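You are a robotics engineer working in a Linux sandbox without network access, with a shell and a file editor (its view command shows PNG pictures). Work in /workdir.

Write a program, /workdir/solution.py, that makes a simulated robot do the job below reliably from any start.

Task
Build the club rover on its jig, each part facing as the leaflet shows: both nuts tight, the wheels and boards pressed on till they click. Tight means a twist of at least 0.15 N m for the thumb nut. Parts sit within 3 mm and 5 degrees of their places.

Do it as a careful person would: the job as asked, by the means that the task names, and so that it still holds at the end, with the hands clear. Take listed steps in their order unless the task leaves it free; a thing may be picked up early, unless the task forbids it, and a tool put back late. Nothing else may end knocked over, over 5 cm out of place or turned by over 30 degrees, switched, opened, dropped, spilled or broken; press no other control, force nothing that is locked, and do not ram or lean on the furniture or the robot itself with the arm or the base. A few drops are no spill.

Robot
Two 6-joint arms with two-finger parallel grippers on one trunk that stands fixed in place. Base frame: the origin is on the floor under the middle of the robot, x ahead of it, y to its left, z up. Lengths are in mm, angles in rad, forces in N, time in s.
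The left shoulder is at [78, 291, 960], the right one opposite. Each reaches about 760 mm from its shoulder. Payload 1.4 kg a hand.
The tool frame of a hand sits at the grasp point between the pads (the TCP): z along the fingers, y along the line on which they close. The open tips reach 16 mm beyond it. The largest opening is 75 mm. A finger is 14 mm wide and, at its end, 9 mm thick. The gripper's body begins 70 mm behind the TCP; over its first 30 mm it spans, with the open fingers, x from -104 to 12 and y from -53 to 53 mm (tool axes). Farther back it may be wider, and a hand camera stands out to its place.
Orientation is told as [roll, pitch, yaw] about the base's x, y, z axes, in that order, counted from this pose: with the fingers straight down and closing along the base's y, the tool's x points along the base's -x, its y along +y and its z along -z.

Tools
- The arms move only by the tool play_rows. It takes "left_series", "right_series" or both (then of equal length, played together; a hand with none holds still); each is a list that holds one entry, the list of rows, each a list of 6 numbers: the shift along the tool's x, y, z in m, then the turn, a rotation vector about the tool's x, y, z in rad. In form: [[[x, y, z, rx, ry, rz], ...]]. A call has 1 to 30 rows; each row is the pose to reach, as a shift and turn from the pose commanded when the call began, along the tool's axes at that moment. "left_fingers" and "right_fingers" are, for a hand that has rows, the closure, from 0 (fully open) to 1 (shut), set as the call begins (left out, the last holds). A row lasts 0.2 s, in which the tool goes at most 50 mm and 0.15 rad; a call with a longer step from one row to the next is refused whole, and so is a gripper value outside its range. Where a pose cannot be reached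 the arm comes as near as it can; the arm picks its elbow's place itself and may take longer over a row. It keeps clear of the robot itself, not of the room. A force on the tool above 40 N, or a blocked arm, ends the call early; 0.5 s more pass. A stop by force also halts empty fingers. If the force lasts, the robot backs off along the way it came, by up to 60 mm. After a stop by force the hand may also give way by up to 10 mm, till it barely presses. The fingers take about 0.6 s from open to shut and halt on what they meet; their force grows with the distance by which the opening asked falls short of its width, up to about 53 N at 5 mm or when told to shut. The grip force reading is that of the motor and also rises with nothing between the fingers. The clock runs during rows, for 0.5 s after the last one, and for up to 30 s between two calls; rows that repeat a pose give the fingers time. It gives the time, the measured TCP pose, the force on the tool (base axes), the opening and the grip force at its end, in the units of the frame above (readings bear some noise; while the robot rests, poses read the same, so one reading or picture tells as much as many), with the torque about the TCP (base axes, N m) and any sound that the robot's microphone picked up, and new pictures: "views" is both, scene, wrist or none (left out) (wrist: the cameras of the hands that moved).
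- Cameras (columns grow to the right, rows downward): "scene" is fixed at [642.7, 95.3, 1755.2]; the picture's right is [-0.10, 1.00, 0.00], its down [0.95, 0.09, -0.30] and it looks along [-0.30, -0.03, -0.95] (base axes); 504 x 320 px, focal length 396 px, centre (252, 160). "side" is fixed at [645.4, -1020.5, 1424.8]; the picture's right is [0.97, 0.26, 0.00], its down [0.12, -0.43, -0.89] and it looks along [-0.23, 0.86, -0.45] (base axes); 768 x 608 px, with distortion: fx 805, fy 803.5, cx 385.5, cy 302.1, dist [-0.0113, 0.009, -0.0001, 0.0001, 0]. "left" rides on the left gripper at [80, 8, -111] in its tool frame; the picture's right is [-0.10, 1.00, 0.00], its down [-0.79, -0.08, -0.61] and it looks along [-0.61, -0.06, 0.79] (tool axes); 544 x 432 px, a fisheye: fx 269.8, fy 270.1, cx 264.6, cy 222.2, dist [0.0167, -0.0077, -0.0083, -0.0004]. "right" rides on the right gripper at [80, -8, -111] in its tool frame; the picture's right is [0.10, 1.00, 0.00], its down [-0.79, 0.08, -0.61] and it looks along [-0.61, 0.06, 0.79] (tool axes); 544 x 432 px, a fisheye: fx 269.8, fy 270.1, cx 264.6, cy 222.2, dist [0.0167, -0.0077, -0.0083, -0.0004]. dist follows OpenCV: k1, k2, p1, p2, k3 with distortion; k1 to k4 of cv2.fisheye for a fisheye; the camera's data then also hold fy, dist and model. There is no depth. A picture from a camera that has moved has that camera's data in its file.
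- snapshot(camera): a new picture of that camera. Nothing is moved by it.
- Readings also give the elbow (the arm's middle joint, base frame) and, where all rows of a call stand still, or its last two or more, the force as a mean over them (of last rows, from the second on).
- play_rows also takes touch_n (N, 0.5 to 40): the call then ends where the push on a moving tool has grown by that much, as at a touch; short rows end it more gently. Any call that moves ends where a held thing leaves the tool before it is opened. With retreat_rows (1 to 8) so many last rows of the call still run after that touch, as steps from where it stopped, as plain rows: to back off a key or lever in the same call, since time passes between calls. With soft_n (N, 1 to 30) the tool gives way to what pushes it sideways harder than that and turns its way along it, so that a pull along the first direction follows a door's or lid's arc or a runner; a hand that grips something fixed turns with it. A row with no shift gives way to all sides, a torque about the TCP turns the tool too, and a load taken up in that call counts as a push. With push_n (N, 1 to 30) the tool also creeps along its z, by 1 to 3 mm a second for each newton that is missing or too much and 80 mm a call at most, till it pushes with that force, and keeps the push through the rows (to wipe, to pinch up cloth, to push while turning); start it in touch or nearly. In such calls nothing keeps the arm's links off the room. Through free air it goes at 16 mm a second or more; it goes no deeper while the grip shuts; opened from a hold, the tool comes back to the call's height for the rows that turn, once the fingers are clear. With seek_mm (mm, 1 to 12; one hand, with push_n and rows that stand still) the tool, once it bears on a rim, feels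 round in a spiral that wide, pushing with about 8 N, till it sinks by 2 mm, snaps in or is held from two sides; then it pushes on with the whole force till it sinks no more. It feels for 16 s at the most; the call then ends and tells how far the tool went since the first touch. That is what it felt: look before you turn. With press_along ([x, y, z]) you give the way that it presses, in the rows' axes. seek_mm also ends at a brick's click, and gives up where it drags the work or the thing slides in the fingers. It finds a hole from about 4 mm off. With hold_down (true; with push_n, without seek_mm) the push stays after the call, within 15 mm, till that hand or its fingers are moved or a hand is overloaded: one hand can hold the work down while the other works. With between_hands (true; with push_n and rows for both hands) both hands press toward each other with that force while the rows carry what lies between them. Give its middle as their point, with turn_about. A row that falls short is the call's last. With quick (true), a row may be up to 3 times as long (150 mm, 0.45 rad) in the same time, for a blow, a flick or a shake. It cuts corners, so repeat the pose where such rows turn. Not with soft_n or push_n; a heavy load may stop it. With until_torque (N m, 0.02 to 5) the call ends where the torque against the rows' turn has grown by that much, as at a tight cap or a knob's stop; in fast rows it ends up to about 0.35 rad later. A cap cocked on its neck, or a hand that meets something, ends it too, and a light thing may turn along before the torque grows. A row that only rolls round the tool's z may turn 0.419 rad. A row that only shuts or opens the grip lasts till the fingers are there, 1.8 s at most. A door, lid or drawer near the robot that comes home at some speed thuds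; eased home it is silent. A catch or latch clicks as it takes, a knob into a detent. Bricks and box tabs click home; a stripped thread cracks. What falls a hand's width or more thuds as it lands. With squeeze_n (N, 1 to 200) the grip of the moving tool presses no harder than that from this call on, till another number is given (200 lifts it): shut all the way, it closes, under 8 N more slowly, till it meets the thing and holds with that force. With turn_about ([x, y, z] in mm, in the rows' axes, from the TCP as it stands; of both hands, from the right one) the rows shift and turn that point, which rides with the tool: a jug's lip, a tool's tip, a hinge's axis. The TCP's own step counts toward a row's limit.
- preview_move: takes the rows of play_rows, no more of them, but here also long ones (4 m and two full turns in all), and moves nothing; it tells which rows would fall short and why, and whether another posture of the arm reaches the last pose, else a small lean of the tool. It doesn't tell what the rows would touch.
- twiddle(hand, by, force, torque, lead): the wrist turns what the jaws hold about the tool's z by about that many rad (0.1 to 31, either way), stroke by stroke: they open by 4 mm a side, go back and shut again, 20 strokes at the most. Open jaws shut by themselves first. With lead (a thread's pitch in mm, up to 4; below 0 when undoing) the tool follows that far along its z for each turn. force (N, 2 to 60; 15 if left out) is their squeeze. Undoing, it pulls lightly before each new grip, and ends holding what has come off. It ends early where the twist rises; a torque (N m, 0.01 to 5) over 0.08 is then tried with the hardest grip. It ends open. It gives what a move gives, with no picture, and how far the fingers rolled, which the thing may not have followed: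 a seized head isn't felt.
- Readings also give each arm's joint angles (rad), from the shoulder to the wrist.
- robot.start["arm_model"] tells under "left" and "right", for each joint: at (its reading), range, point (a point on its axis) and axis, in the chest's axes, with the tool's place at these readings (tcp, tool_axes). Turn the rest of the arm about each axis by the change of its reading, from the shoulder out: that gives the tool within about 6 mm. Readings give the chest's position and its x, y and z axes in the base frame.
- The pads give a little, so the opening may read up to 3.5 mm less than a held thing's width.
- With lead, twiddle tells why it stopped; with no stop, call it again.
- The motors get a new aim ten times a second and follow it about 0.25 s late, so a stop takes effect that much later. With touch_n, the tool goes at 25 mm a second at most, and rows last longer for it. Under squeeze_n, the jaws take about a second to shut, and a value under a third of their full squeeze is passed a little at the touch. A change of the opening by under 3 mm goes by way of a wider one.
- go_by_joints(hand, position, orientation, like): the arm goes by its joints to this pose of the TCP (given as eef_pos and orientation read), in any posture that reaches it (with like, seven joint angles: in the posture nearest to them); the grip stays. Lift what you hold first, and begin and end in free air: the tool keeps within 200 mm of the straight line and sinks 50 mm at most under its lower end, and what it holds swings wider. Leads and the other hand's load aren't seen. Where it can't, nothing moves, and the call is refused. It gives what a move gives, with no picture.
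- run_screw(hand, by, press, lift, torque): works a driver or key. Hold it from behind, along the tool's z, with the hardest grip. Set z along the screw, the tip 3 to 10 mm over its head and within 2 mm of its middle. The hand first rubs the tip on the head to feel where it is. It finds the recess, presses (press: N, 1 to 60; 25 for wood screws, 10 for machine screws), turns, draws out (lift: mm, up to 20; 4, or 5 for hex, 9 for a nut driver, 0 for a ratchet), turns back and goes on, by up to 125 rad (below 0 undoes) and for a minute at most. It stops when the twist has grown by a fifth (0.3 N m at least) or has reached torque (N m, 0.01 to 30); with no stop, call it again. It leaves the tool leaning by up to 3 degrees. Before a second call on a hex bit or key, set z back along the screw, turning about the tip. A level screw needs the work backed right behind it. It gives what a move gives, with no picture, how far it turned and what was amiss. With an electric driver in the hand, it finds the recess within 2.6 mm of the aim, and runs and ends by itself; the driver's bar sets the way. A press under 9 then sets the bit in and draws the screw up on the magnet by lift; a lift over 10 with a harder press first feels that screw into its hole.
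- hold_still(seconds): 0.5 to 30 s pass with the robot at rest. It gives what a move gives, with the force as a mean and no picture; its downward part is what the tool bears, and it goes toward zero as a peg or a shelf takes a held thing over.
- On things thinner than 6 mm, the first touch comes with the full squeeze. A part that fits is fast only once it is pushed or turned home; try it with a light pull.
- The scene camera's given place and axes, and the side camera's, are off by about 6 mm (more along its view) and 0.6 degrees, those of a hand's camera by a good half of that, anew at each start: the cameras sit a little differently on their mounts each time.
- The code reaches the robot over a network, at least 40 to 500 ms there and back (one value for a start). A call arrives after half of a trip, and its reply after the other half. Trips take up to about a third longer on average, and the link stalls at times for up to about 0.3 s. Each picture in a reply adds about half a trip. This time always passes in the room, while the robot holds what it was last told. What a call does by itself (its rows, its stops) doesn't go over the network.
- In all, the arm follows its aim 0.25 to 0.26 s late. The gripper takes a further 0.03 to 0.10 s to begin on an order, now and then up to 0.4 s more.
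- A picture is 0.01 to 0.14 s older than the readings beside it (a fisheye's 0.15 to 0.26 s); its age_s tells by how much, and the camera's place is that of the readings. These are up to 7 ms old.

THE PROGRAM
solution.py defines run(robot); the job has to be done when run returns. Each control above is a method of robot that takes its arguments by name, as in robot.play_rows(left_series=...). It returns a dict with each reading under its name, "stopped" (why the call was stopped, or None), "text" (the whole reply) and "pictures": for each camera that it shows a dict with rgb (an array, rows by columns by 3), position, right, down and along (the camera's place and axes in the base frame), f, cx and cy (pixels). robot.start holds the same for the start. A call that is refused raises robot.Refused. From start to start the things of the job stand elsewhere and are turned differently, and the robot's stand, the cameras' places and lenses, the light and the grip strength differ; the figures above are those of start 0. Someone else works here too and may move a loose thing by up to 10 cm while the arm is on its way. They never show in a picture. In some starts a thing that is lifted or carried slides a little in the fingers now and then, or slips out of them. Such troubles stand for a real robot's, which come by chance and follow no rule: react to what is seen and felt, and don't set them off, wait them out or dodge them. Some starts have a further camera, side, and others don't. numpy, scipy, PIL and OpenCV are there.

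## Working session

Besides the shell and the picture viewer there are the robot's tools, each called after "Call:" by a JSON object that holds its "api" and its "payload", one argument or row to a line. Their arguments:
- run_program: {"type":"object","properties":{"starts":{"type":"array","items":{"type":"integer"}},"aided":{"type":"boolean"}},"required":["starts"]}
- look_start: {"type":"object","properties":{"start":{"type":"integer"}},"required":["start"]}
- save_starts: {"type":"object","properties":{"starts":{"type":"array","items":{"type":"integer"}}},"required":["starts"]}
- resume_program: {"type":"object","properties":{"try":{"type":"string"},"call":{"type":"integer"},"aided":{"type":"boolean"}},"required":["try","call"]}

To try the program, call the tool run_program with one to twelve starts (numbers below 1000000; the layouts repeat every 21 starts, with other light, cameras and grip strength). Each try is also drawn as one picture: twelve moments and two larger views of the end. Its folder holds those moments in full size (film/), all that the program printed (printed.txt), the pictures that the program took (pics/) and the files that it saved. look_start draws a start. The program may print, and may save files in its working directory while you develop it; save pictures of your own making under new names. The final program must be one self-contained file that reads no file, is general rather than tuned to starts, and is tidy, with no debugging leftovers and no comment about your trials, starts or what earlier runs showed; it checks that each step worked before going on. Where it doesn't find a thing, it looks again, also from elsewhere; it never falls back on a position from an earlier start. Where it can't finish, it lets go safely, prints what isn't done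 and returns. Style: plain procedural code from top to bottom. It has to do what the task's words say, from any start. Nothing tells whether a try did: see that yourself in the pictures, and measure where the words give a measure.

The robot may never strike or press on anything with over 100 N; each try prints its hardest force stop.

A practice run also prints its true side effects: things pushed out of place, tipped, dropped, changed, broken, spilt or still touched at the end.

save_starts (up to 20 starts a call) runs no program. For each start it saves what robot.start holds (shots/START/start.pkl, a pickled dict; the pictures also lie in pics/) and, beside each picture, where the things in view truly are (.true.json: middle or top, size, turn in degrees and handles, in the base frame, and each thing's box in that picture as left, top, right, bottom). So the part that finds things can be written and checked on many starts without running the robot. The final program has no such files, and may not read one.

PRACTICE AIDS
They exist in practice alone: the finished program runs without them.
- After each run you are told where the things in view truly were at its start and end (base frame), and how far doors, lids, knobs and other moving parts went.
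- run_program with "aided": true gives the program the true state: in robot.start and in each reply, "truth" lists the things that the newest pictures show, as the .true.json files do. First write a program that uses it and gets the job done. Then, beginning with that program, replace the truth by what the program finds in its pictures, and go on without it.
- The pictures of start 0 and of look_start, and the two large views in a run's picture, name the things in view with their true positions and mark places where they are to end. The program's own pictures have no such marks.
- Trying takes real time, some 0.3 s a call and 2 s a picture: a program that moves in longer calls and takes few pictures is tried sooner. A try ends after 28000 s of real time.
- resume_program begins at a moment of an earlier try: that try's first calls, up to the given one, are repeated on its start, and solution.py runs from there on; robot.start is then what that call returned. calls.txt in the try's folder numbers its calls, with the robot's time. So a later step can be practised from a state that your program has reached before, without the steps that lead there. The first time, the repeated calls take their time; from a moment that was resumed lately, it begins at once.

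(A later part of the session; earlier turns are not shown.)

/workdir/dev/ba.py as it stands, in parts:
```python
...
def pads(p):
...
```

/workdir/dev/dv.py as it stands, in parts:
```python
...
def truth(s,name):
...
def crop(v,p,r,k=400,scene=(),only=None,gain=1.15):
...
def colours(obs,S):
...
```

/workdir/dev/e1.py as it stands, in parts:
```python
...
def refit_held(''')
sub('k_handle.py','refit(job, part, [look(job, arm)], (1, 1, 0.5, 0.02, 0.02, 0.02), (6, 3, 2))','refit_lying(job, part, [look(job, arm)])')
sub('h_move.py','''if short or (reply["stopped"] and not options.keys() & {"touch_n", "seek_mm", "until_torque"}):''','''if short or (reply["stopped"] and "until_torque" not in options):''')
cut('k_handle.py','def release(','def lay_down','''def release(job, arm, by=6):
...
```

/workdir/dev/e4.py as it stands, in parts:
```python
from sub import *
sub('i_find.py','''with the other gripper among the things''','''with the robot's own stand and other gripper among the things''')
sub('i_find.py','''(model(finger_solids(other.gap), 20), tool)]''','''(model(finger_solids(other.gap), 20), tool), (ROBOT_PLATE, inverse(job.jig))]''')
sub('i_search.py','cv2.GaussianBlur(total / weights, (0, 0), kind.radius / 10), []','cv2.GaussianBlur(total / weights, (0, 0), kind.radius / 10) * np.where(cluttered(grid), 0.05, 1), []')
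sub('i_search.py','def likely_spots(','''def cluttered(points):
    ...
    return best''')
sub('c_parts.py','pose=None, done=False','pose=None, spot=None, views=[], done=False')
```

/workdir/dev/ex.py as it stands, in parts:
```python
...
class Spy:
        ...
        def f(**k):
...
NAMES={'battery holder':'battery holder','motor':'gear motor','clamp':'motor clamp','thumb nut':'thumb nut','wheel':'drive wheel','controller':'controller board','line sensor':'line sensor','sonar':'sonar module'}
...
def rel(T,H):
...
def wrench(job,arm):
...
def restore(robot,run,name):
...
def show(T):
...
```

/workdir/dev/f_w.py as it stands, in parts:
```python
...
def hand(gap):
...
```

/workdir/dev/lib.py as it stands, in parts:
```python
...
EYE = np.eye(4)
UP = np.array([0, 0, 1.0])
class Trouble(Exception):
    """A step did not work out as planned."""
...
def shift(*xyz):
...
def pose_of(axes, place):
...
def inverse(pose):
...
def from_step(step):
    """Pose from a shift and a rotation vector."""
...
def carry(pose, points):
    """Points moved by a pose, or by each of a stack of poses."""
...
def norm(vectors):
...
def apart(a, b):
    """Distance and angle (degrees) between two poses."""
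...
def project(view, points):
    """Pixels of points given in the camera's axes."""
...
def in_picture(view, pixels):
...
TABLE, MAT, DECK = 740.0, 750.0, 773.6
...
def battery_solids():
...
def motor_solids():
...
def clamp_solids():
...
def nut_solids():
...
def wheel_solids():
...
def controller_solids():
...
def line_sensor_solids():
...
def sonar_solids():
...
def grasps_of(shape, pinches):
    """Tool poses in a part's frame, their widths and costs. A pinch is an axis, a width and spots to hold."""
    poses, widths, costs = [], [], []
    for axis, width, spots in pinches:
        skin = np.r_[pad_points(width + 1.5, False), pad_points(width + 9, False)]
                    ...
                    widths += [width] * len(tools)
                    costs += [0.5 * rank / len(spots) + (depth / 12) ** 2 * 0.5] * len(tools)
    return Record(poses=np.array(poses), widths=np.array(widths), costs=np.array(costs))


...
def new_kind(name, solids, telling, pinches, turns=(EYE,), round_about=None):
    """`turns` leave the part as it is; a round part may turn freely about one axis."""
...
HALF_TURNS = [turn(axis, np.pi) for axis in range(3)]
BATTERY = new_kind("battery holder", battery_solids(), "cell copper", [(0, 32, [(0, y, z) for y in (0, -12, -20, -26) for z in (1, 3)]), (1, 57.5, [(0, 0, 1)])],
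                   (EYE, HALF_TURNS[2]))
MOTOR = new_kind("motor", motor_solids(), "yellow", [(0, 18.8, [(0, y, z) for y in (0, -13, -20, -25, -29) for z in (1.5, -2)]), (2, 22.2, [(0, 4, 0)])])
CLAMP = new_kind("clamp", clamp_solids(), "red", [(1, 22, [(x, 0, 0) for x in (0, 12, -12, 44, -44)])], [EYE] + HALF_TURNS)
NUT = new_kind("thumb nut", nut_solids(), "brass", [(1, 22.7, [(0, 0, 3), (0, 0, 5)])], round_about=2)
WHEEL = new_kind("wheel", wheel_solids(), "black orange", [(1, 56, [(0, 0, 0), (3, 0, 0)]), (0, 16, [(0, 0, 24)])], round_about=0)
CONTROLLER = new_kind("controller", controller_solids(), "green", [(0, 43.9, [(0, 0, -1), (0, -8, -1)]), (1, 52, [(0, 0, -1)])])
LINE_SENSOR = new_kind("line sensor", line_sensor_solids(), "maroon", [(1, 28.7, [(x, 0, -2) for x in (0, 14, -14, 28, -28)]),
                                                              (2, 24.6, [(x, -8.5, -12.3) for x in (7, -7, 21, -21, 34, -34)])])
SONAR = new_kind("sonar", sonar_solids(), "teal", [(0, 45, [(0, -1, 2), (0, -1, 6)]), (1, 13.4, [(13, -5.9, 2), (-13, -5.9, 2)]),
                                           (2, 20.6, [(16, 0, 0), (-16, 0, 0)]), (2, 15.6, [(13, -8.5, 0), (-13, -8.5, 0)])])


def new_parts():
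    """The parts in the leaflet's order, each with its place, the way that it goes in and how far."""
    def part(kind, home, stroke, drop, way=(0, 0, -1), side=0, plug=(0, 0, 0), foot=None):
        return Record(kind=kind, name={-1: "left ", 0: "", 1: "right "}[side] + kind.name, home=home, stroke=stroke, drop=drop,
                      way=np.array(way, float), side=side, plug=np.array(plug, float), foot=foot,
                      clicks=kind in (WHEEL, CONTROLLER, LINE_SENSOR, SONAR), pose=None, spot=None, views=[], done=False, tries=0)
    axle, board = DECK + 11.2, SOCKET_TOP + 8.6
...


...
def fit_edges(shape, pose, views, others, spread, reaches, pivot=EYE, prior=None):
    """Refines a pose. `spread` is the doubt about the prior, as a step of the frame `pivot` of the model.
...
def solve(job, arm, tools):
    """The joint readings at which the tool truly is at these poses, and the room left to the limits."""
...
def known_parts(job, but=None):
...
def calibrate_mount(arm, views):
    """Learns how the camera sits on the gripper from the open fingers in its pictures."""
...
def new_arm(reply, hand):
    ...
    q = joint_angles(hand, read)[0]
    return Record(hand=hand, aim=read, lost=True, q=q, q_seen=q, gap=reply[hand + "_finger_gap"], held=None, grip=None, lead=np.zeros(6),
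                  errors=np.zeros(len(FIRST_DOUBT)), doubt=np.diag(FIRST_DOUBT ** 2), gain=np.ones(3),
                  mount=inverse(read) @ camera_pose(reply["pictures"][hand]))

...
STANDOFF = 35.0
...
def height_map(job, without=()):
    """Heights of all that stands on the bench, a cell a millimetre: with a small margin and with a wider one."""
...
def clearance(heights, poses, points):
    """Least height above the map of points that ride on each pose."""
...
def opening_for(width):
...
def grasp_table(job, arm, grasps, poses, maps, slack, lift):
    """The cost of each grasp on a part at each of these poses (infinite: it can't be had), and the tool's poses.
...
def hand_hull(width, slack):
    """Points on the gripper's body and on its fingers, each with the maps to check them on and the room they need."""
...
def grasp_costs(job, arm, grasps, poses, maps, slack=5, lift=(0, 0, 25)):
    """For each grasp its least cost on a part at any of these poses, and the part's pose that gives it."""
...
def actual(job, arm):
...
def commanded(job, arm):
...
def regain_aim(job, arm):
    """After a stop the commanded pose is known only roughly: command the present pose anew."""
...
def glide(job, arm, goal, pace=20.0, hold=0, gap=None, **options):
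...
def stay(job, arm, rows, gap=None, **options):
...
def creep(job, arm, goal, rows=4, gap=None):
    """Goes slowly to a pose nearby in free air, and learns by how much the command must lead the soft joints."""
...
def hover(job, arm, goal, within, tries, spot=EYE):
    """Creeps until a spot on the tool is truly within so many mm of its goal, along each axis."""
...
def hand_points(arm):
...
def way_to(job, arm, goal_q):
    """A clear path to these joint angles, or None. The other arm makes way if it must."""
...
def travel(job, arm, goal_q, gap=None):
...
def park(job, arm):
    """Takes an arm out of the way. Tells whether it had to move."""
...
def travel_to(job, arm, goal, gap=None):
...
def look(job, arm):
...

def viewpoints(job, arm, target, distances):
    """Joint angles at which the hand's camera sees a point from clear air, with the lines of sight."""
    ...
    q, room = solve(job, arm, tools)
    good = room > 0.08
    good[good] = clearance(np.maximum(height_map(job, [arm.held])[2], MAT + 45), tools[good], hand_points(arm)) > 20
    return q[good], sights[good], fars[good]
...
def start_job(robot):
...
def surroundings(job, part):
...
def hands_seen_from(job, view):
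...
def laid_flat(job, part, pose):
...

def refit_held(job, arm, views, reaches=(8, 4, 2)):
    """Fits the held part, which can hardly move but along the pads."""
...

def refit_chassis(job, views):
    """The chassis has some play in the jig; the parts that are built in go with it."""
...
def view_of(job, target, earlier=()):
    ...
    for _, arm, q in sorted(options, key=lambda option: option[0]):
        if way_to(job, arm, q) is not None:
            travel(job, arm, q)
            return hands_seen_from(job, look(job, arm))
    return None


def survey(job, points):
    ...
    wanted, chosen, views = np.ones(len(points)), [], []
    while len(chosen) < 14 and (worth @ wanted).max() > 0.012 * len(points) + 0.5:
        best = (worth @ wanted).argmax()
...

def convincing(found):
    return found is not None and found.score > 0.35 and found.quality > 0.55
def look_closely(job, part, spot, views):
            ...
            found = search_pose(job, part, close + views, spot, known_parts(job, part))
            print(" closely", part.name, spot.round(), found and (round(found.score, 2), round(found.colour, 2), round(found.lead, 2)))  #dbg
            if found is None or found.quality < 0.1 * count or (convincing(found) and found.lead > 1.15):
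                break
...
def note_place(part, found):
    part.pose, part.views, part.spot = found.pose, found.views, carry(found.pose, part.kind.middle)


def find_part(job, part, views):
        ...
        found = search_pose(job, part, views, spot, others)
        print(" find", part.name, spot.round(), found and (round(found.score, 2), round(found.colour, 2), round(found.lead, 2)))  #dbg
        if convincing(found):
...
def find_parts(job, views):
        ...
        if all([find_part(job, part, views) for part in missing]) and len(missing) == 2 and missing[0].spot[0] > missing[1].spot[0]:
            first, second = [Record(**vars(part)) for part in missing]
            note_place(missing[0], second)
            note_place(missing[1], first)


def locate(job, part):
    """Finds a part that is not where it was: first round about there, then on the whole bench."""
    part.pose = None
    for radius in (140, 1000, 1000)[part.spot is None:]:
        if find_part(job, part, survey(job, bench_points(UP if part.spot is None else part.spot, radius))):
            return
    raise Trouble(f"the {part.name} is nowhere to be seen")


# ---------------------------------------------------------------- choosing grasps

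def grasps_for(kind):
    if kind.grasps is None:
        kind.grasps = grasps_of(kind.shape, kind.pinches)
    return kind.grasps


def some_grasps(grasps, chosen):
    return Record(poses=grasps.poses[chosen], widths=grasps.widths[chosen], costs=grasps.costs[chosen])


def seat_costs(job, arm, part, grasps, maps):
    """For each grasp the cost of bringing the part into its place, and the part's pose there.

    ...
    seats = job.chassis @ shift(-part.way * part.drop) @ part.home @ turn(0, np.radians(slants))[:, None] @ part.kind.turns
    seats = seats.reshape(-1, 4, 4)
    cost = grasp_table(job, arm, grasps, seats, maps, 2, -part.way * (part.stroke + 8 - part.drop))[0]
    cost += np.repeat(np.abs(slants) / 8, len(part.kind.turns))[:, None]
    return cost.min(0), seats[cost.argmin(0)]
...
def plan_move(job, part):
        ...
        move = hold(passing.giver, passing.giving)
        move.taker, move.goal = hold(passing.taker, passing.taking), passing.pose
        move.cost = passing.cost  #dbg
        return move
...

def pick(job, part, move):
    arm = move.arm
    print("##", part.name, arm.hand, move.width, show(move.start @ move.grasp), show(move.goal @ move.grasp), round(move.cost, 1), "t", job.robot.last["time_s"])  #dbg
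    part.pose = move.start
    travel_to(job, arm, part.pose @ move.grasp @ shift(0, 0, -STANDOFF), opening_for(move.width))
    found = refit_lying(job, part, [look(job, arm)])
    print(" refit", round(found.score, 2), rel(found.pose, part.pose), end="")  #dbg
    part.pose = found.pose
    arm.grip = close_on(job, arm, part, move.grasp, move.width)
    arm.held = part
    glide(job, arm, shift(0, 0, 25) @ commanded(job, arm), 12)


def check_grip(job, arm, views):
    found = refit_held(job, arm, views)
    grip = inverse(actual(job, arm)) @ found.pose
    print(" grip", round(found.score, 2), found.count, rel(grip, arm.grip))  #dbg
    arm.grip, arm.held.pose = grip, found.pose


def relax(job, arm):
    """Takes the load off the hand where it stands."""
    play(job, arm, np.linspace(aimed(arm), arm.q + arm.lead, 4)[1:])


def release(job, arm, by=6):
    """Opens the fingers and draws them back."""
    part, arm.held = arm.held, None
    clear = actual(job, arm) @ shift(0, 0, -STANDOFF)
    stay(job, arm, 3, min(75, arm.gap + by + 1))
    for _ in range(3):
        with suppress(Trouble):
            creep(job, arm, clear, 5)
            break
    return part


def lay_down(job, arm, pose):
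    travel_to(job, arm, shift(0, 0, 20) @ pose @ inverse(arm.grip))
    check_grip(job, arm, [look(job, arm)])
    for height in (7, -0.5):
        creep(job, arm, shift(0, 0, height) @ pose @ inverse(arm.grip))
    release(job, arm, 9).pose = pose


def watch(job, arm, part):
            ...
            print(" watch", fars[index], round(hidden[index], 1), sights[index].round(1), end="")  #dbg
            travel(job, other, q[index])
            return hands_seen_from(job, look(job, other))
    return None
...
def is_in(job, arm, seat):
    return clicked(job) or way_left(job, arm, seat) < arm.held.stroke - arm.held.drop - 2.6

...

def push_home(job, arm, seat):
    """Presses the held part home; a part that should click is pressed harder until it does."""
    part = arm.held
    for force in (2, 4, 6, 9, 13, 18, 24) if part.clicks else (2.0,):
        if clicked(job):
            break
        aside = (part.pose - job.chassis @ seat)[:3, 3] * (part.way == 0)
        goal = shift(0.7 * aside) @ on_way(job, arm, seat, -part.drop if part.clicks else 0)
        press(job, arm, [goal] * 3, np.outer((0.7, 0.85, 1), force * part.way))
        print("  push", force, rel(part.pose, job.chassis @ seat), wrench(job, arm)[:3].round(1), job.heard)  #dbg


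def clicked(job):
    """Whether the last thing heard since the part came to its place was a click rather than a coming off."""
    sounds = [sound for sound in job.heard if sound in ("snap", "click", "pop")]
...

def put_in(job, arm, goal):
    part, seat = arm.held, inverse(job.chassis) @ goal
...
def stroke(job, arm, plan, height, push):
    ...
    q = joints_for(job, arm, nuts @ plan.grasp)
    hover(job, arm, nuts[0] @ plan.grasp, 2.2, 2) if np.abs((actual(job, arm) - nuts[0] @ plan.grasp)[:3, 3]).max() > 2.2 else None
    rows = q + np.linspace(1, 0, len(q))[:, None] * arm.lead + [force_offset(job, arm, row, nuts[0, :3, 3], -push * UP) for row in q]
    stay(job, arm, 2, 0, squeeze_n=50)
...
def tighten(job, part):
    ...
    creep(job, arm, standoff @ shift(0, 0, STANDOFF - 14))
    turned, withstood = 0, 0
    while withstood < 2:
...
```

View /workdir/v/a.png

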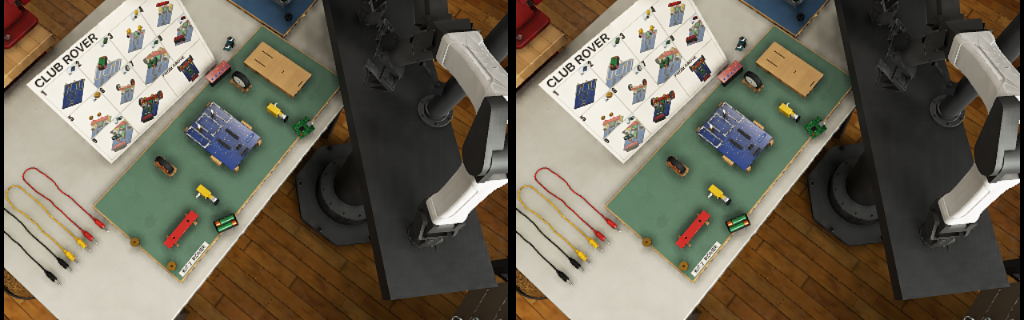

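```bash
cd /workdir/dev; export OMP_NUM_THREADS=1 OPENBLAS_NUM_THREADS=1
cat > e5.py <<'E'
from sub import *
# --- viewpoints keep off the robot's own stand
sub('h_move.py','''    good = room > 0.08
''','''    on_stand = carry(job.jig @ tools, np.array([(0, 0, 0), (80, 0, -111), (-90, 0, -80)]))[..., 0].min(1) < 205
    good = (room > 0.08) & ~on_stand & (sights[:, 2] < -0.3)
''')
sub('h_move.py','''def viewpoints(''','''def look_from(job, arm, q):
    """The picture from these joint angles, or None if the arm can't get there."""
    try:
        travel(job, arm, q)
    except Trouble:
        return None
    return hands_seen_from(job, look(job, arm))


def viewpoints(''')
sub('i_search.py','''        if way_to(job, arm, q) is not None:
            travel(job, arm, q)
            return hands_seen_from(job, look(job, arm))
    return None
''','''        view = look_from(job, arm, q)
        if view is not None:
            return view
    return None
''')
sub('i_search.py','''        if way_to(job, arm, q) is not None:
            travel(job, arm, q)
            views.append(hands_seen_from(job, look(job, arm)))
    return [view for view in views if view.sure]''','''        views.append(look_from(job, arm, q))
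    return [view for view in views if view is not None and view.sure]''')
sub('i_search.py','len(chosen) < 14 and (worth @ wanted).max() > 0.012','len(chosen) < 14 and (worth @ wanted).max() > 0.016')
sub('i_search.py','and (round(found.score, 2), round(found.colour, 2), round(found.lead, 2)))  #dbg\n            if','and np.round([found.score, found.colour, found.lead], 2))  #dbg\n            if')
sub('i_search.py','''    print(" find", part.name, spot.round(), found and (round(found.score, 2), round(found.colour, 2), round(found.lead, 2)))  #dbg''','''    convincing(found) or print(" find", part.name, spot.round(), found and np.round([found.score, found.colour, found.lead], 2))  #dbg''')
sub('i_search.py','''    part.pose, part.views, part.spot = found.pose, found.views, carry(found.pose, part.kind.middle)
''','''    part.pose, part.views, part.spot = found.pose, found.views, carry(found.pose, part.kind.middle)
    part.plain = found.lead > 1.3
''')
sub('i_search.py','''            first, second = [Record(**vars(part)) for part in missing]
            note_place(missing[0], second)
            note_place(missing[1], first)
''','''            first, second = [{key: vars(part)[key] for key in ("pose", "views", "spot", "plain")} for part in missing]
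            vars(missing[0]).update(second)
            vars(missing[1]).update(first)
''')
cut('i_search.py','def locate(',None,'''def locate(job, part):
    """Makes sure of how a loose part lies. If it isn't where it was, it is sought round about, then on the whole bench."""
    if part.pose is not None and part.plain and (part.kind is WHEEL or laid_flat(job, part, part.pose) is not None):
        return
    for radius in (0, 140, 1000, 1000)[0 if part.spot is not None else 2:]:
        if radius:
            part.pose = None
            views = survey(job, bench_points(UP if part.spot is None else part.spot, radius))
            if not find_part(job, part, views):
                continue
        found = look_closely(job, part, part.spot, part.views)
        if convincing(found):
            return note_place(part, found)
    part.pose = None
    raise Trouble(f"the {part.name} is nowhere to be seen")


def lose_sight_of(part):
    """What was known about a part's pose no longer holds."""
    part.views, part.plain = [], False
    if part.pose is not None:
        part.spot = carry(part.pose, part.kind.middle)
''')
sub('c_parts.py','pose=None, spot=None, views=[], done=False, tries=0)','pose=None, spot=None, views=[], plain=False,\n                      done=False, fast=False, tries=0)')
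# --- held parts may have slid
cut('i_find.py','def refit_held','def refit_chassis','''def refit_held(job, arm, views):
    """Fits the held part, which can hardly move but along the pads. Where it doesn't fit, it may have slid there."""
    def fit(slide):
        grip = from_step(slide) @ arm.grip
        return fit_edges(arm.held.kind.shape, actual(job, arm) @ grip, views, surroundings(job, arm.held),
                         (1.5, 0.6, 1.5, 0.015, 0.06, 0.015), (8, 4, 2), inverse(grip))
    found = fit(np.zeros(6))
    if found.score < 0.4:
        slid = max((fit(np.array([x, 0, z, 0, angle, 0])) for x in (-4, 0, 4) for z in (-1, 4) for angle in (-0.22, 0, 0.22)),
                   key=lambda found: found.score)
        if slid.score > 1.2 * found.score:
            return slid
    return found


''')
# --- pinches carry a cost
sub('c_parts.py','A pinch is an axis, a width and spots to hold.','A pinch is an axis, a width, a cost and spots to hold.')
sub('c_parts.py','for axis, width, spots in pinches','for axis, width, cost, spots in pinches')
sub('c_parts.py','costs += [0.5 * rank','costs += [cost + 0.5 * rank')
cut('c_parts.py','BATTERY = new_kind','def new_parts','''BATTERY = new_kind("battery holder", battery_solids(), "cell copper",
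                   [(0, 32, 0, [(0, y, z) for y in (0, -12, -20, -26) for z in (1, 3)]), (1, 57.5, 0, [(0, 0, 1)])], (EYE, HALF_TURNS[2]))
MOTOR = new_kind("motor", motor_solids(), "yellow",
                 [(0, 18.8, 0, [(0, y, z) for y in (0, -13, -20, -25, -29) for z in (1.5, -2)]), (2, 22.2, 0, [(0, 4, 0)])])
CLAMP = new_kind("clamp", clamp_solids(), "red", [(1, 22, 0, [(x, 0, 0) for x in (0, 12, -12, 44, -44)])], [EYE] + HALF_TURNS)
NUT = new_kind("thumb nut", nut_solids(), "brass", [(1, 22.7, 0, [(0, 0, 3), (0, 0, 5)])], round_about=2)
WHEEL = new_kind("wheel", wheel_solids(), "black orange", [(1, 56, 0, [(0, 0, 0), (3, 0, 0)]), (0, 16, 2.5, [(0, 0, 24)])], round_about=0)
CONTROLLER = new_kind("controller", controller_solids(), "green", [(0, 43.9, 0, [(0, 0, -1), (0, -8, -1)]), (1, 52, 0, [(0, 0, -1)])])
LINE_SENSOR = new_kind("line sensor", line_sensor_solids(), "maroon",
                       [(1, 28.7, 0, [(x, 0, -2) for x in (0, 14, -14, 28, -28)]),
                        (2, 24.6, 0, [(x, -8.5, -12.3) for x in (7, -7, 21, -21, 34, -34)])])
SONAR = new_kind("sonar", sonar_solids(), "teal",
                 [(0, 45, 0, [(0, -1, 2), (0, -1, 6)]), (1, 13.4, 0, [(13, -5.9, 2), (-13, -5.9, 2)]),
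                  (2, 20.6, 0.3, [(16, 0, 0), (-16, 0, 0)]), (2, 15.6, 0, [(13, -8.5, 0), (-13, -8.5, 0)])])


''')
sub('j_plan.py','''    seats = seats.reshape(-1, 4, 4)
    cost = grasp_table(job, arm, grasps, seats, maps, 2, -part.way * (part.stroke + 8 - part.drop))[0]''','''    seats = seats.reshape(-1, 4, 4)
    sunk = shift(1.5 * part.way - 2.5 * UP) if part.kind is WHEEL else EYE
    cost = grasp_table(job, arm, grasps, sunk @ seats, maps, 2, -part.way * (part.stroke + 8 - part.drop))[0]''')
# --- handling
cut('k_handle.py','def pick(','def relax','''def pick(job, part, move):
    arm = move.arm
    print("##", part.name, arm.hand, move.width, show(move.start @ move.grasp), show(move.goal @ move.grasp), round(move.cost, 1), "t", job.robot.last["time_s"])  #dbg
    part.pose = move.start
    travel_to(job, arm, part.pose @ move.grasp @ shift(0, 0, -STANDOFF), opening_for(move.width))
    view = hands_seen_from(job, look(job, arm))
    found = refit_lying(job, part, [view] + part.views[:2])
    there = presence(job, part, found.pose, view)
    print(" refit", round(found.score, 2), there.round(2), rel(found.pose, part.pose), end="")  #dbg
    if there[0] < 0.2 and there[1] < 0.8 or there.prod() < 0.15:
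        raise Trouble(f"the {part.name} is not where it was")
    part.pose = found.pose
    arm.grip = close_on(job, arm, part, move.grasp, move.width)
    arm.held, arm.width, part.origin = part, move.width, part.pose
    lose_sight_of(part)
    if way_to_go(job, part) is None:
        glide(job, arm, shift(0, 0, 25) @ commanded(job, arm), 12)


def check_grip(job, arm, views):
    if arm.gap < arm.width - 6:
        raise Trouble(f"the {arm.held.name} has slipped out")
    found = refit_held(job, arm, views)
    grip = inverse(actual(job, arm)) @ found.pose
    print(" grip", round(found.score, 2), found.count, rel(grip, arm.grip))  #dbg
    arm.grip, arm.held.pose = grip, found.pose


def hand_over(job, giver, move):
    """Holds the part out for the other hand, which takes it with the grasp of `move`."""
    part, taker = giver.held, move.arm
    park(job, taker)
    travel_to(job, giver, move.start @ inverse(giver.grip))
    check_grip(job, giver, [look(job, giver)])
    travel_to(job, taker, part.pose @ move.grasp @ shift(0, 0, -STANDOFF - 15), opening_for(move.width))
    for back in (STANDOFF, 22):
        creep(job, taker, part.pose @ move.grasp @ shift(0, 0, -back))
        found = refit(job, part, [hands_seen_from(job, look(job, taker))], (2, 2, 2, 0.03, 0.03, 0.03))
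        print(" offered", round(found.score, 2), found.count, rel(found.pose, part.pose))  #dbg
        giver.grip, part.pose = inverse(actual(job, giver)) @ found.pose, found.pose
    grip = close_on(job, taker, part, move.grasp, move.width)
    taker.held, taker.grip, taker.width = part, grip, move.width
    release(job, giver)
    park(job, giver)
    check_grip(job, taker, [look(job, taker)])


''')
sub('k_handle.py','''    release(job, arm, 9).pose = pose
''','''    part = release(job, arm, 9)
    part.pose = pose
    lose_sight_of(part)
''')
sub('k_handle.py','''            travel(job, other, q[index])
            return hands_seen_from(job, look(job, other))''','''            return look_from(job, other, q[index])''')
sub('k_handle.py','''    return clicked(job) or way_left(job, arm, seat) < arm.held.stroke - arm.held.drop - 2.6''','''    return clicked(job) or way_left(job, arm, seat) < arm.held.stroke - arm.held.drop - (4 if arm.held.kind is WHEEL else 2.6)''')
cut('k_handle.py','def push_home','def clicked','''def push_home(job, arm, seat):
    """Presses the held part home; a part that should click is pressed harder until it does. Tells whether it is home."""
    part = arm.held
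    for force in (2, 3.5, 5.5, 8, 11) if part.clicks else (2.0,):
        if clicked(job):
            break
        aside = (part.pose - job.chassis @ seat)[:3, 3] * (part.way == 0)
        goal = shift(0.7 * aside) @ on_way(job, arm, seat, -part.drop if part.clicks else 0)
        press(job, arm, [goal] * 3, np.outer((0.7, 0.85, 1), force * part.way))
        print("  push", force, rel(part.pose, job.chassis @ seat), wrench(job, arm)[:3].round(1), job.heard)  #dbg
    return clicked(job) or not part.clicks


''')
cut('k_handle.py','def put_in',None,'''def off_home(job, part):
    """How far a part is from its place along its way in and across it, and by how many degrees it is turned."""
    homes = job.chassis @ part.home @ part.kind.turns
    angle = apart(homes, part.pose)[1].min()
    if part.kind.round_about is not None:
        angle = np.degrees(np.arccos(min(homes[0, :3, part.kind.round_about] @ part.pose[:3, part.kind.round_about], 1)))
    left = (homes[0] - part.pose)[:3, 3]
    return left @ part.way, norm(left * (part.way == 0)), angle


def way_to_go(job, part):
    """For a nut on its stud, a wheel on its shaft or a board in its socket, the way that is left. Else None."""
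    along, across, angle = off_home(job, part)
    engaged = (part.clicks or part.kind is NUT) and -3 < along < part.stroke - 1.5 and across < 2.5 and angle < 8
    return along if engaged else None


def put_in(job, arm, goal):
    """Brings the held part into its place, lets go and looks where it has come to rest."""
    part, seat, views = arm.held, inverse(job.chassis) @ goal, []
    job.heard = []
    if way_to_go(job, part) is None:
        travel_to(job, arm, on_way(job, arm, seat, part.stroke - part.drop + 8))
        views = [look(job, arm)]
        check_grip(job, arm, views)
        views += [view for view in [watch(job, arm, part)] if view]
        refit_chassis(job, views)
        check_grip(job, arm, views)
        for attempt in range(5):
            if attempt:
                creep(job, arm, on_way(job, arm, seat, part.stroke - part.drop + 7))
                measure(job, arm, len(views) > 1)
            if (corner_first if part.foot else feel_in)(job, arm, seat):
                if push_home(job, arm, seat):
                    break
                relax(job, arm)
                measure(job, arm, len(views) > 1)
                if (way_to_go(job, part) or 9) < 3.5:
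                    break
        else:
            creep(job, arm, on_way(job, arm, seat, part.stroke - part.drop + 9))
            raise Trouble(f"the {part.name} does not go in")
    else:
        push_home(job, arm, seat)
    relax(job, arm)
    release(job, arm)
    part.pose = job.chassis @ shift(-part.way * 5 * (part.kind is NUT)) @ pose_of(seat[:3, :3], part.home[:3, 3])
    if part.kind is CLAMP:
        homes = job.chassis @ part.home @ part.kind.turns
        part.pose = homes[apart(homes, part.pose)[1].argmin()]
    part.fast = clicked(job)
    check_place(job, part, measure(job, arm, len(views) > 1))


def check_place(job, part, views):
    """Finds a part at or near its place and notes whether it is done."""
    found = refit(job, part, views)
    part.pose = found.pose
    lose_sight_of(part)
    along, across, angle = off_home(job, part)
    print(" END", round(found.score, 2), np.round([along, across, angle], 1), "chassis", rel(job.chassis @ shift(0, 0, DECK), shift(0, 0, DECK))[[0, 1, 5]], job.heard)  #dbg
    part.plain = found.score > 0.3 and way_to_go(job, part) is not None
    held_fast = part.fast or not (part.clicks or part.kind is NUT)
    part.done = held_fast and found.score > 0.25 and abs(along) < 2 and across < 2.6 and angle < 4.5


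def move_part(job, part):
    """Takes a part to its place, or to where it can be grasped better."""
    move = plan_move(job, part)
    pick(job, part, move)
    if move.taker is not None:
        print("## over to", move.taker.width, show(move.taker.start @ move.taker.grasp), show(move.taker.goal @ move.taker.grasp))  #dbg
        hand_over(job, move.arm, move.taker)
        move = move.taker
    if move.final:
        put_in(job, move.arm, move.goal)
    else:
        lay_down(job, move.arm, move.goal)
''')
sub('j_plan.py','''        move.taker, move.goal = hold(passing.taker, passing.taking), passing.pose
''','''        move.taker = hold(passing.taker, passing.taking)
        move.taker.start = move.goal = passing.pose
''')
sub('e_calib.py','held=None, grip=None, lead=np.zeros(6),\n                  errors','held=None, grip=None, width=0,\n                  lead=np.zeros(6), errors')
sub('i_search.py','def convincing(','''def presence(job, part, pose, view):
    """How well one picture shows a part at a pose: the share of its outline that is found, and the evidence of its colours."""
    kind, others = part.kind, known_parts(job, part)
    patch = patch_about(job, view, kind, carry(pose, kind.middle), others)
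    patch.worth = 1
    edges = fit_edges(kind.shape, pose, [view], surroundings(job, part), (0.5, 0.5, 0.5, 0.01, 0.01, 0.01), (2,), shift(kind.middle))
    return np.array([edges.score, colour_score(kind, [patch], pose[None])[0] / appearances(kind)[2].mean()])


def convincing(''')
sub('i_search.py','''    if part.pose is not None and part.plain and (part.kind is WHEEL or laid_flat(job, part, part.pose) is not None):
        return
''','''    if part.pose is not None and part.plain and (not part.views or part.kind is WHEEL or laid_flat(job, part, part.pose) is not None):
        return
''')
sub('l_turn.py','''    hover(job, arm, nuts[0] @ plan.grasp, 2.2, 2) if np.abs((actual(job, arm) - nuts[0] @ plan.grasp)[:3, 3]).max() > 2.2 else None
''','''    if np.abs((actual(job, arm) - nuts[0] @ plan.grasp)[:3, 3]).max() > 2.2:
        hover(job, arm, nuts[0] @ plan.grasp, 2.2, 2)
''')
cut('l_turn.py','    turned, withstood = 0, 0',None,'''    turned, withstood, height = 0, 0, way_to_go(job, part)
    while withstood < 2 and turned < 9 * 2 * np.pi:
        left = np.clip(height - 2.3 - THREAD_PITCH * turned / (2 * np.pi), 0, 2.5)
        angle, stopped = stroke(job, arm, plan, left, 1.5 if turned < 6 and height > 3 else 0.3)
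        turned, withstood = turned + angle, (withstood + 1) * stopped
    creep(job, arm, standoff, 5)
    print(" TIGHT", round(turned / 2 / np.pi, 1), "t", job.robot.last["time_s"])  #dbg
    part.pose, part.fast = job.chassis @ shift(0, 0, 1) @ part.home, withstood >= 2
    views = [look(job, arm)]
    views += [view for view in [watch(job, arm, part)] if view]
    refit_chassis(job, views)
    check_place(job, part, views)
''')
open('/workdir/dev/src/m_main.py','w').write('''

# ---------------------------------------------------------------- the job

def draw_back(job, arm):
    """Takes a hand a little way back and up from whatever it is near."""
    regain_aim(job, arm)
    tool = actual(job, arm)
    if clearance(height_map(job, [arm.held])[2], tool, hand_points(arm)) < 15:
        back = -arm.held.way * 14 if arm.held is not None and way_to_go(job, arm.held) is not None else -tool[:3, 2] * 20
        for step in (back, back + 15 * UP):
            with suppress(Trouble):
                creep(job, arm, shift(step) @ tool, 5)


def put_aside(job, arm):
    """Lays the held part down on the mat, as near to a way in which it can rest as the hand allows."""
    part, maps = arm.held, height_map(job, [arm.held])
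    grasp = Record(poses=inverse(arm.grip)[None], widths=np.array([arm.width]), costs=np.zeros(1))
    stops = [(part.origin, 1)] * (way_to_go(job, Record(**{**vars(part), "pose": part.origin})) is None) + list(set_downs(job, part, maps))
    options = [(risk + cost[0], poses[0]) for pose, risk in stops for lift in (0, 3)
               for cost, poses in [grasp_costs(job, arm, grasp, shift(0, 0, lift) @ pose @ part.kind.turns, maps)]]
    cost, pose = min(options, key=lambda option: option[0])
    lay_down(job, arm, pose if np.isfinite(cost) else part.origin)


def recover(job):
    """Gets both hands empty and clear after something went wrong."""
    for arm in sorted(job.arms.values(), key=lambda arm: arm.held is not None):
        with suppress(Trouble):
            if arm.held is not None and arm.gap < arm.width - 6:
                part, arm.held = arm.held, None
                lose_sight_of(part)
                part.pose, part.spot[2] = None, MAT + 10
            elif arm.held is not None and way_to_go(job, arm.held) is not None:
                relax(job, arm)
                release(job, arm)
            elif arm.held is None:
                stay(job, arm, 2, min(75, max(arm.gap + 6, 20)))
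            draw_back(job, arm)
            if arm.held is not None:
                put_aside(job, arm)
        if arm.held is not None:
            with suppress(Trouble):
                release(job, arm)


def build_in(job, part):
    """Works on a part until it is in its place."""
    for _ in range(14):
        try:
            locate(job, part)
            if part.kind is NUT and way_to_go(job, part) is not None:
                tighten(job, part)
            else:
                move_part(job, part)
        except Trouble as trouble:
            print(f"{trouble}; trying again")
            part.tries += 1
            recover(job)
            lose_sight_of(part)
        if part.done:
            return
    raise Trouble(f"the {part.name} could not be built in")


def look_round(job):
    """Learns how the arms stand and where the parts lie."""
    for arm in job.arms.values():
        park(job, arm)
    views = survey(job, bench_points())
    for arm in job.arms.values():
        calibrate_mount(arm, [view for view in views if view.hand == arm.hand])
    find_parts(job, views)
    for part in job.parts:
        if part.pose is None:
            locate(job, part)


def run(robot):
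    job = start_job(robot)
    try:
        look_round(job)
        for part in job.parts:
            build_in(job, part)
    except Trouble as trouble:
        print(f"Giving up: {trouble}.")
        recover(job)
    for arm in job.arms.values():
        with suppress(Trouble):
            park(job, arm)
    missing = [part.name for part in job.parts if not part.done]
    print("Not done: " + ", ".join(missing) + "." if missing else "The rover is built.")
''')
E
python3 e5.py; python3 build.py; python3 -c "import lib"
cat > t9.py <<'E'
from t3 import *
import lib
def posed(s):
    try: return pickle.load(open(f'/tmp/posed{s}.pkl','rb'))
    except FileNotFoundError: pass
    job,V=load_survey(s); out=[]
    for p in job.parts:
        c=truth(s%21,NAMES[p.kind.name])[max(p.side,0)][0]; f=search_pose(job,p,V,c,[]); out.append(f.pose if f is not None and f.score>.3 else None)
    pickle.dump(out,open(f'/tmp/posed{s}.pkl','wb')); return out
def desc(m):
    o=f'{m.arm.hand[0].upper()}{m.width:.0f} {show(m.start@m.grasp)}>{show(m.goal@m.grasp)}'
    return o+(' OVER '+desc(m.taker) if m.taker else '' if m.final else ' LAY')
if __name__=='__main__':
  ks=eval(sys.argv[1])
  for s in map(int,sys.argv[2:]):
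    job=restore(None,f'032_start{s}','0'); P=posed(s)
    for p,T in zip(job.parts,P): p.pose=T
    for k,p in enumerate(job.parts):
        if k in ks and p.pose is not None:
            t=time.time()
            try: m=plan_move(job,p); print(s%21,p.name,f'{m.cost:.1f}',desc(m),f'{time.time()-t:.0f}s')
            except Trouble as e: print(s%21,e,p.pose[:3,3].round(),p.pose[2,:3].round(2),f'{time.time()-t:.0f}s')
        p.pose=p.home
E
(python3 t9.py [10] 105 106 107 108 110 111 > /tmp/a.txt &  python3 t9.py [10] 112 113 114 117 118 119 > /tmp/b.txt; wait); cat /tmp/a.txt /tmp/b.txt
```

```text
0 no grasp leads from where the sonar lies to its place [333. -67. 762.] [0.03 1.   0.03] 2s
1 no grasp leads from where the sonar lies to its place [352. 102. 760.] [0.07 1.   0.05] 5s
2 sonar 10.1 R16 cX t10@66>cX t56@100 OVER L45 cY t50@-7>cX t10@90 2s
3 no grasp leads from where the sonar lies to its place [248. 180. 741.] [-0.02 -0.94 -0.33] 0s
5 no grasp leads from where the sonar lies to its place [335. -28. 761.] [0.01 1.   0.05] 5s
6 sonar 9.2 R21 cY t43@174>cX t67@121 OVER L13 cY t61@35>cY t20@0 2s
7 sonar 8.6 R21 cY t34@170>cZ t56@160 OVER L13 cX t43@-7>cY t15@0 6s
8 no grasp leads from where the sonar lies to its place [121. 169. 750.] [0.03 1.   0.07] 0s
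9 no grasp leads from where the sonar lies to its place [ 73. 135. 761.] [ 0.  1. -0.] 0s
12 no grasp leads from where the sonar lies to its place [ 139. -118.  762.] [0.03 1.   0.07] 6s
13 no grasp leads from where the sonar lies to its place [ 12. 138. 761.] [ 0.02  1.   -0.01] 0s
```

```bash
cd /workdir/dev; export OMP_NUM_THREADS=1 OPENBLAS_NUM_THREADS=1
cat > t10.py <<'E'
from t9 import *
def diag(job,p,poses,slack=5,lift=(0,0,25)):
    maps=height_map(job,[p]); G=grasps_for(p.kind)
    for arm in job.arms.values():
        tools=(poses[:,None]@G.poses).reshape(-1,4,4); W=np.tile(G.widths,len(poses)); ok=tools[:,2,2]<-.3
        tools,W=tools[ok],W[ok]
        room=np.min([solve(job,arm,t)[1] for t in (tools,shift(lift)@tools,tools@shift(0,0,-35))],0)
        body=np.zeros(len(W)); fing=body.copy()
        for w in np.unique(W):
            (b,_,_,_),(f,_,_,_)=hand_hull(w,slack); m=W==w; body[m]=clearance(maps[1],tools[m],b); fing[m]=clearance(maps[0],tools[m],f)
        good=(room>.035)&(body>3)&(fing>1); m=np.minimum(np.minimum((room-.035)*100,body-3),(fing-1)*3); i=m.argmax()
        print('  ',arm.hand,'ok',good.sum(),{float(w):int(good[W==w].sum()) for w in np.unique(W[good])},'best',W[i],show(tools[i]),f'room{room[i]:.2f} body{body[i]:.1f} fing{fing[i]:.1f}')
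if __name__=='__main__':
  k=int(sys.argv[1])
  for s in map(int,sys.argv[2:]):
    job=restore(None,f'032_start{s}','0'); P=posed(s)
    for j,(p,T) in enumerate(zip(job.parts,P)): p.pose=T if j>=k else p.home
    p=job.parts[k]; print(s%21,p.pose[:3,3].round(),p.pose[:3,0].round(2),p.pose[2,:3].round(2),'base',(job.jig@p.pose)[:2,3].round())
    diag(job,p,p.pose@p.kind.turns); diag(job,p,p.home@p.kind.turns,2,(0,0,14))
E
python3 t10.py 10 105 106 108 110 113 114 117 118
```

```text
0 [333. -67. 762.] [-0.97 -0.23  0.03] [0.03 1.   0.03] base [ 639. -135.]
   left ok 0 {} best 20.6 cY t58@15 room0.13 body-7.4 fing-5.4
   right ok 0 {} best 20.6 cY t43@16 room0.29 body29.2 fing-2.9
   left ok 186 {13.4: 25, 45.0: 161} best 45.0 cX t15@90 room0.63 body63.8 fing23.4
   right ok 72 {45.0: 72} best 45.0 cX t30@90 room0.75 body52.4 fing22.8
1 [352. 102. 760.] [0.88 0.46 0.07] [0.07 1.   0.05] base [ 586. -206.]
   left ok 0 {} best 20.6 cY t59@26 room0.07 body-26.4 fing-0.8
   right ok 19 {20.6: 14, 45.0: 5} best 20.6 cY t3@-81 room0.19 body51.1 fing5.5
   left ok 152 {13.4: 45, 45.0: 107} best 45.0 cX t10@90 room0.76 body65.9 fing22.1
   right ok 79 {13.4: 13, 45.0: 66} best 45.0 cX t50@90 room0.70 body51.5 fing19.6
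3 [248. 180. 741.] [ 0.95  0.31 -0.02] [-0.02 -0.94 -0.33] base [ 453. -335.]
   left ok 0 {} best 13.4 cZ t70@103 room0.12 body-47.8 fing-22.8
   right ok 0 {} best 45.0 cX t35@110 room0.71 body-7.2 fing-6.9
   left ok 121 {13.4: 43, 45.0: 78} best 45.0 cX t20@90 room0.67 body61.3 fing23.6
   right ok 144 {13.4: 17, 45.0: 127} best 45.0 cX t5@90 room0.24 body58.3 fing8.6
5 [335. -28. 761.] [-0.37 -0.93  0.01] [0.01 1.   0.05] base [ 510. -478.]
   left ok 0 {} best 20.6 cX t69@69 room-1.58 body-34.3 fing-8.5
   right ok 66 {20.6: 7, 45.0: 59} best 45.0 cY t2@-44 room0.53 body51.1 fing5.8
   left ok 55 {13.4: 7, 45.0: 48} best 45.0 cX t50@90 room0.53 body51.5 fing19.6
   right ok 143 {13.4: 47, 45.0: 96} best 45.0 cX t10@90 room0.65 body65.9 fing22.1
8 [121. 169. 750.] [-1.   -0.05  0.03] [0.03 1.   0.07] base [ 685. -140.]
   left ok 0 {} best 45.0 cX t69@94 room-1.00 body-60.9 fing-8.2
   right ok 0 {} best 45.0 cX t44@95 room0.10 body-2.8 fing0.8
   left ok 95 {13.4: 17, 45.0: 78} best 45.0 cX t25@90 room0.62 body55.6 fing23.2
   right ok 104 {13.4: 25, 45.0: 79} best 45.0 cX t20@90 room0.58 body57.3 fing19.6
9 [ 73. 135. 761.] [-0.83 -0.55  0.  ] [ 0.  1. -0.] base [658.   3.]
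   left ok 0 {} best 20.6 cY t70@33 room0.69 body-99.6 fing-30.8
   right ok 0 {} best 45.0 cX t45@124 room0.05 body-26.9 fing-2.9
   left ok 129 {13.4: 39, 45.0: 90} best 45.0 cX t15@90 room0.71 body63.8 fing23.4
   right ok 78 {13.4: 12, 45.0: 66} best 45.0 cX t50@90 room0.85 body51.5 fing19.6
12 [ 139. -118.  762.] [-0.97  0.25  0.03] [0.03 1.   0.07] base [ 407. -211.]
   left ok 8 {20.6: 1, 45.0: 7} best 45.0 cX t44@77 room0.17 body40.1 fing2.7
   right ok 79 {20.6: 38, 45.0: 41} best 20.6 cY t4@98 room0.84 body30.5 fing6.6
   left ok 79 {13.4: 13, 45.0: 66} best 45.0 cX t50@90 room0.87 body51.5 fing19.6
   right ok 125 {13.4: 35, 45.0: 90} best 45.0 cX t15@90 room0.70 body63.8 fing23.4
13 [ 12. 138. 761.] [-0.89 -0.46  0.02] [ 0.02  1.   -0.01] base [656.  67.]
   left ok 0 {} best 45.0 cX t55@118 room0.02 body-22.4 fing-4.2
   right ok 0 {} best 45.0 cX t55@118 room0.08 body-22.4 fing-4.2
   left ok 126 {13.4: 36, 45.0: 90} best 45.0 cX t15@90 room0.69 body63.8 fing23.4
   right ok 71 {13.4: 11, 45.0: 60} best 45.0 cX t50@90 room0.87 body51.5 fing19.6
```

```bash
cd /workdir/dev; export OMP_NUM_THREADS=1 OPENBLAS_NUM_THREADS=1
cat > t11.py <<'E'
from t10 import *
for s in (105,106,107,108,110,111,112,113,114,117,118,119):
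    job=restore(None,f'032_start{s}','0'); P=posed(s)
    for p,T in zip(job.parts,P): p.pose=T
    for stage in (0,1):
      for k,p in enumerate(job.parts):
        if p.pose is None: stage or print(s%21,p.name,'unknown'); continue
        maps=height_map(job,[p]); G=grasps_for(p.kind)
        n=sum(np.isfinite(grasp_costs(job,arm,G,p.pose@p.kind.turns,maps)[0]).sum() for arm in job.arms.values())
        if n==0:
            print(s%21,'early' if not stage else 'in turn',p.name,p.pose[:3,3].round(),p.pose[:3,0].round(2),p.pose[2,:3].round(2),'base',(job.jig@p.pose)[:2,3].round())
            if not stage: diag(job,p,p.pose@p.kind.turns)
        if stage: p.pose=p.home
E
python3 t11.py
cat > t12.py <<'E'
from t3 import *
ims=[]
for s in (105,108,113,114,118):
    job,V=load_survey(s); p=job.parts[10]; c=truth(s%21,NAMES[p.kind.name])[0][0]
    vs=sorted([v for v in V if in_picture(v,project(v,carry(inverse(v.pose),c)))],key=lambda v:norm(v.pose[:3,3]-c))[:1]
    for v in vs: ims.append(lab(crop(v,c,130,300),f'{s%21}'))
sheet(ims,5,'a')
E
python3 t12.py
```

```text
0 early clamp [-261.  -80.  759.] [ 1.    0.01 -0.07] [-0.07  0.12 -0.99] base [207. 273.]
   left ok 0 {} best 22 cY t20@-160 room0.69 body7.1 fing-3.8
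   right ok 0 {} best 22 cY t59@-175 room0.01 body-13.6 fing-2.0
0 early line sensor [ 109. -191.  759.] [-1.   -0.06 -0.07] [-0.07 -0.74  0.66] base [393. -66.]
   left ok 0 {} best 28.7 cZ t53@65 room0.16 body8.9 fing-5.9
   right ok 0 {} best 28.7 cZ t48@97 room0.65 body15.9 fing-4.2
0 early sonar [333. -67. 762.] [-0.97 -0.23  0.03] [0.03 1.   0.03] base [ 639. -135.]
   left ok 0 {} best 20.6 cY t58@15 room0.13 body-20.5 fing-5.4
   right ok 0 {} best 20.6 cY t43@16 room0.29 body22.0 fing-2.9
0 in turn clamp [-261.  -80.  759.] [ 1.    0.01 -0.07] [-0.07  0.12 -0.99] base [207. 273.]
0 in turn line sensor [ 109. -191.  759.] [-1.   -0.06 -0.07] [-0.07 -0.74  0.66] base [393. -66.]
0 in turn sonar [333. -67. 762.] [-0.97 -0.23  0.03] [0.03 1.   0.03] base [ 639. -135.]
1 line sensor unknown
3 early left thumb nut [-356.   -9.  756.] [ 0.81 -0.46  0.38] [0.38 0.53 0.76] base [746. 226.]
   left ok 0 {} best 22.7 cY t55@115 room0.08 body2.1 fing-3.0
   right ok 0 {} best 22.7 cY t69@170 room-1.12 body-37.0 fing-9.2
3 early right thumb nut [-353. -124.  751.] [-0.1  -0.06  0.99] [ 0.99 -0.08 -0.09] base [662. 304.]
   left ok 0 {} best 22.7 cX t15@118 room0.00 body35.8 fing-9.7
   right ok 0 {} best 22.7 cZ t72@150 room-1.00 body-40.2 fing-27.3
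3 controller unknown
3 early sonar [248. 180. 741.] [ 0.95  0.31 -0.02] [-0.02 -0.94 -0.33] base [ 453. -335.]
   left ok 0 {} best 13.4 cZ t70@103 room0.12 body-93.3 fing-22.8
   right ok 0 {} best 45.0 cX t35@110 room0.71 body-7.2 fing-6.9
3 in turn left thumb nut [-356.   -9.  756.] [ 0.81 -0.46  0.38] [0.38 0.53 0.76] base [746. 226.]
3 in turn right thumb nut [-353. -124.  751.] [-0.1  -0.06  0.99] [ 0.99 -0.08 -0.09] base [662. 304.]
3 in turn sonar [248. 180. 741.] [ 0.95  0.31 -0.02] [-0.02 -0.94 -0.33] base [ 453. -335.]
5 early right thumb nut [-280.  153.  734.] [-0.01  0.97 -0.24] [-0.24 -0.84 -0.49] base [693. 136.]
   left ok 0 {} best 22.7 cY t46@27 room0.04 body-8.9 fing-30.0
   right ok 0 {} best 22.7 cY t40@170 room-1.02 body-7.5 fing-34.2
5 early line sensor [310. 151. 774.] [ 1.   -0.05 -0.01] [-0.01  0.    1.  ] base [ 688. -454.]
   left ok 0 {} best 28.7 cY t69@-3 room-2.32 body-111.4 fing-41.1
   right ok 0 {} best 28.7 cY t29@-2 room-1.00 body41.7 fing7.5
5 in turn right thumb nut [-280.  153.  734.] [-0.01  0.97 -0.24] [-0.24 -0.84 -0.49] base [693. 136.]
5 in turn line sensor [310. 151. 774.] [ 1.   -0.05 -0.01] [-0.01  0.    1.  ] base [ 688. -454.]
6 early left thumb nut [-376.   11.  746.] [0.74 0.6  0.32] [ 0.32 -0.94 -0.11] base [775. 231.]
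   left ok 0 {} best 22.7 cX t55@116 room0.03 body-19.4 fing-10.1
   right ok 0 {} best 22.7 cZ t71@-173 room-1.15 body-60.9 fing-30.8
6 in turn left thumb nut [-376.   11.  746.] [0.74 0.6  0.32] [ 0.32 -0.94 -0.11] base [775. 231.]
8 early clamp [-261.  -81.  761.] [-1.   -0.   -0.01] [-0.01 -0.31 -0.95] base [440. 245.]
   left ok 0 {} best 22 cY t18@-88 room0.26 body46.4 fing-0.5
   right ok 0 {} best 22 cY t56@-168 room0.02 body-18.5 fing-3.9
8 line sensor unknown
8 early sonar [121. 169. 750.] [-1.   -0.05  0.03] [0.03 1.   0.07] base [ 685. -140.]
   left ok 0 {} best 45.0 cX t69@94 room-1.00 body-92.2 fing-8.2
   right ok 0 {} best 45.0 cX t44@95 room0.14 body-17.8 fing0.5
8 in turn clamp [-261.  -81.  761.] [-1.   -0.   -0.01] [-0.01 -0.31 -0.95] base [440. 245.]
8 in turn sonar [121. 169. 750.] [-1.   -0.05  0.03] [0.03 1.   0.07] base [ 685. -140.]
9 early right thumb nut [-256.  106.  756.] [ 0.61 -0.78 -0.11] [-0.11 -0.17 -0.98] base [629. 333.]
   left ok 0 {} best 22.7 cX t21@69 room0.07 body50.1 fing-3.6
   right ok 0 {} best 22.7 cY t71@154 room-1.00 body-50.8 fing-9.9
9 early line sensor [  -8. -195.  758.] [-0.95  0.27  0.15] [ 0.15 -0.76  0.63] base [328.  85.]
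   left ok 0 {} best 28.7 cZ t50@55 room0.06 body-12.5 fing-4.0
   right ok 0 {} best 28.7 cZ t50@68 room0.06 body-27.2 fing-5.9
9 early sonar [ 73. 135. 761.] [-0.83 -0.55  0.  ] [ 0.  1. -0.] base [658.   3.]
   left ok 0 {} best 20.6 cY t45@33 room0.06 body-8.7 fing3.7
   right ok 0 {} best 45.0 cX t45@124 room0.13 body-8.3 fing2.8
9 in turn right thumb nut [-256.  106.  756.] [ 0.61 -0.78 -0.11] [-0.11 -0.17 -0.98] base [629. 333.]
9 in turn line sensor [  -8. -195.  758.] [-0.95  0.27  0.15] [ 0.15 -0.76  0.63] base [328.  85.]
9 in turn sonar [ 73. 135. 761.] [-0.83 -0.55  0.  ] [ 0.  1. -0.] base [658.   3.]
13 early controller [107. 130. 764.] [-0.17  0.99 -0.  ] [-0.   -0.01  1.  ] base [648. -27.]
   left ok 0 {} best 52.0 cX t60@99 room0.10 body-26.9 fing1.8
   right ok 0 {} best 52.0 cX t40@99 room0.03 body-7.3 fing4.9
13 early sonar [ 12. 138. 761.] [-0.89 -0.46  0.02] [ 0.02  1.   -0.01] base [656.  67.]
   left ok 0 {} best 20.6 cY t44@27 room0.01 body-21.3 fing3.4
   right ok 0 {} best 45.0 cX t55@118 room0.08 body-22.4 fing2.3
13 in turn controller [107. 130. 764.] [-0.17  0.99 -0.  ] [-0.   -0.01  1.  ] base [648. -27.]
13 in turn sonar [ 12. 138. 761.] [-0.89 -0.46  0.02] [ 0.02  1.   -0.01] base [656.  67.]
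14 early right thumb nut [  -9. -177.  743.] [0.27 0.7  0.66] [ 0.66 -0.15  0.74] base [348.  49.]
   left ok 0 {} best 22.7 cY t16@85 room1.03 body40.9 fing-3.7
   right ok 0 {} best 22.7 cY t16@85 room0.28 body40.9 fing-3.7
14 early controller [210. 142. 758.] [ 0.14  0.95 -0.28] [-0.28  0.01  0.96] base [ 666. -171.]
   left ok 0 {} best 52.0 cX t69@81 room-1.00 body-42.0 fing-4.0
   right ok 0 {} best 52.0 cX t34@82 room0.07 body23.2 fing-0.4
14 sonar unknown
14 in turn right thumb nut [  -9. -177.  743.] [0.27 0.7  0.66] [ 0.66 -0.15  0.74] base [348.  49.]
14 in turn controller [210. 142. 758.] [ 0.14  0.95 -0.28] [-0.28  0.01  0.96] base [ 666. -171.]
```

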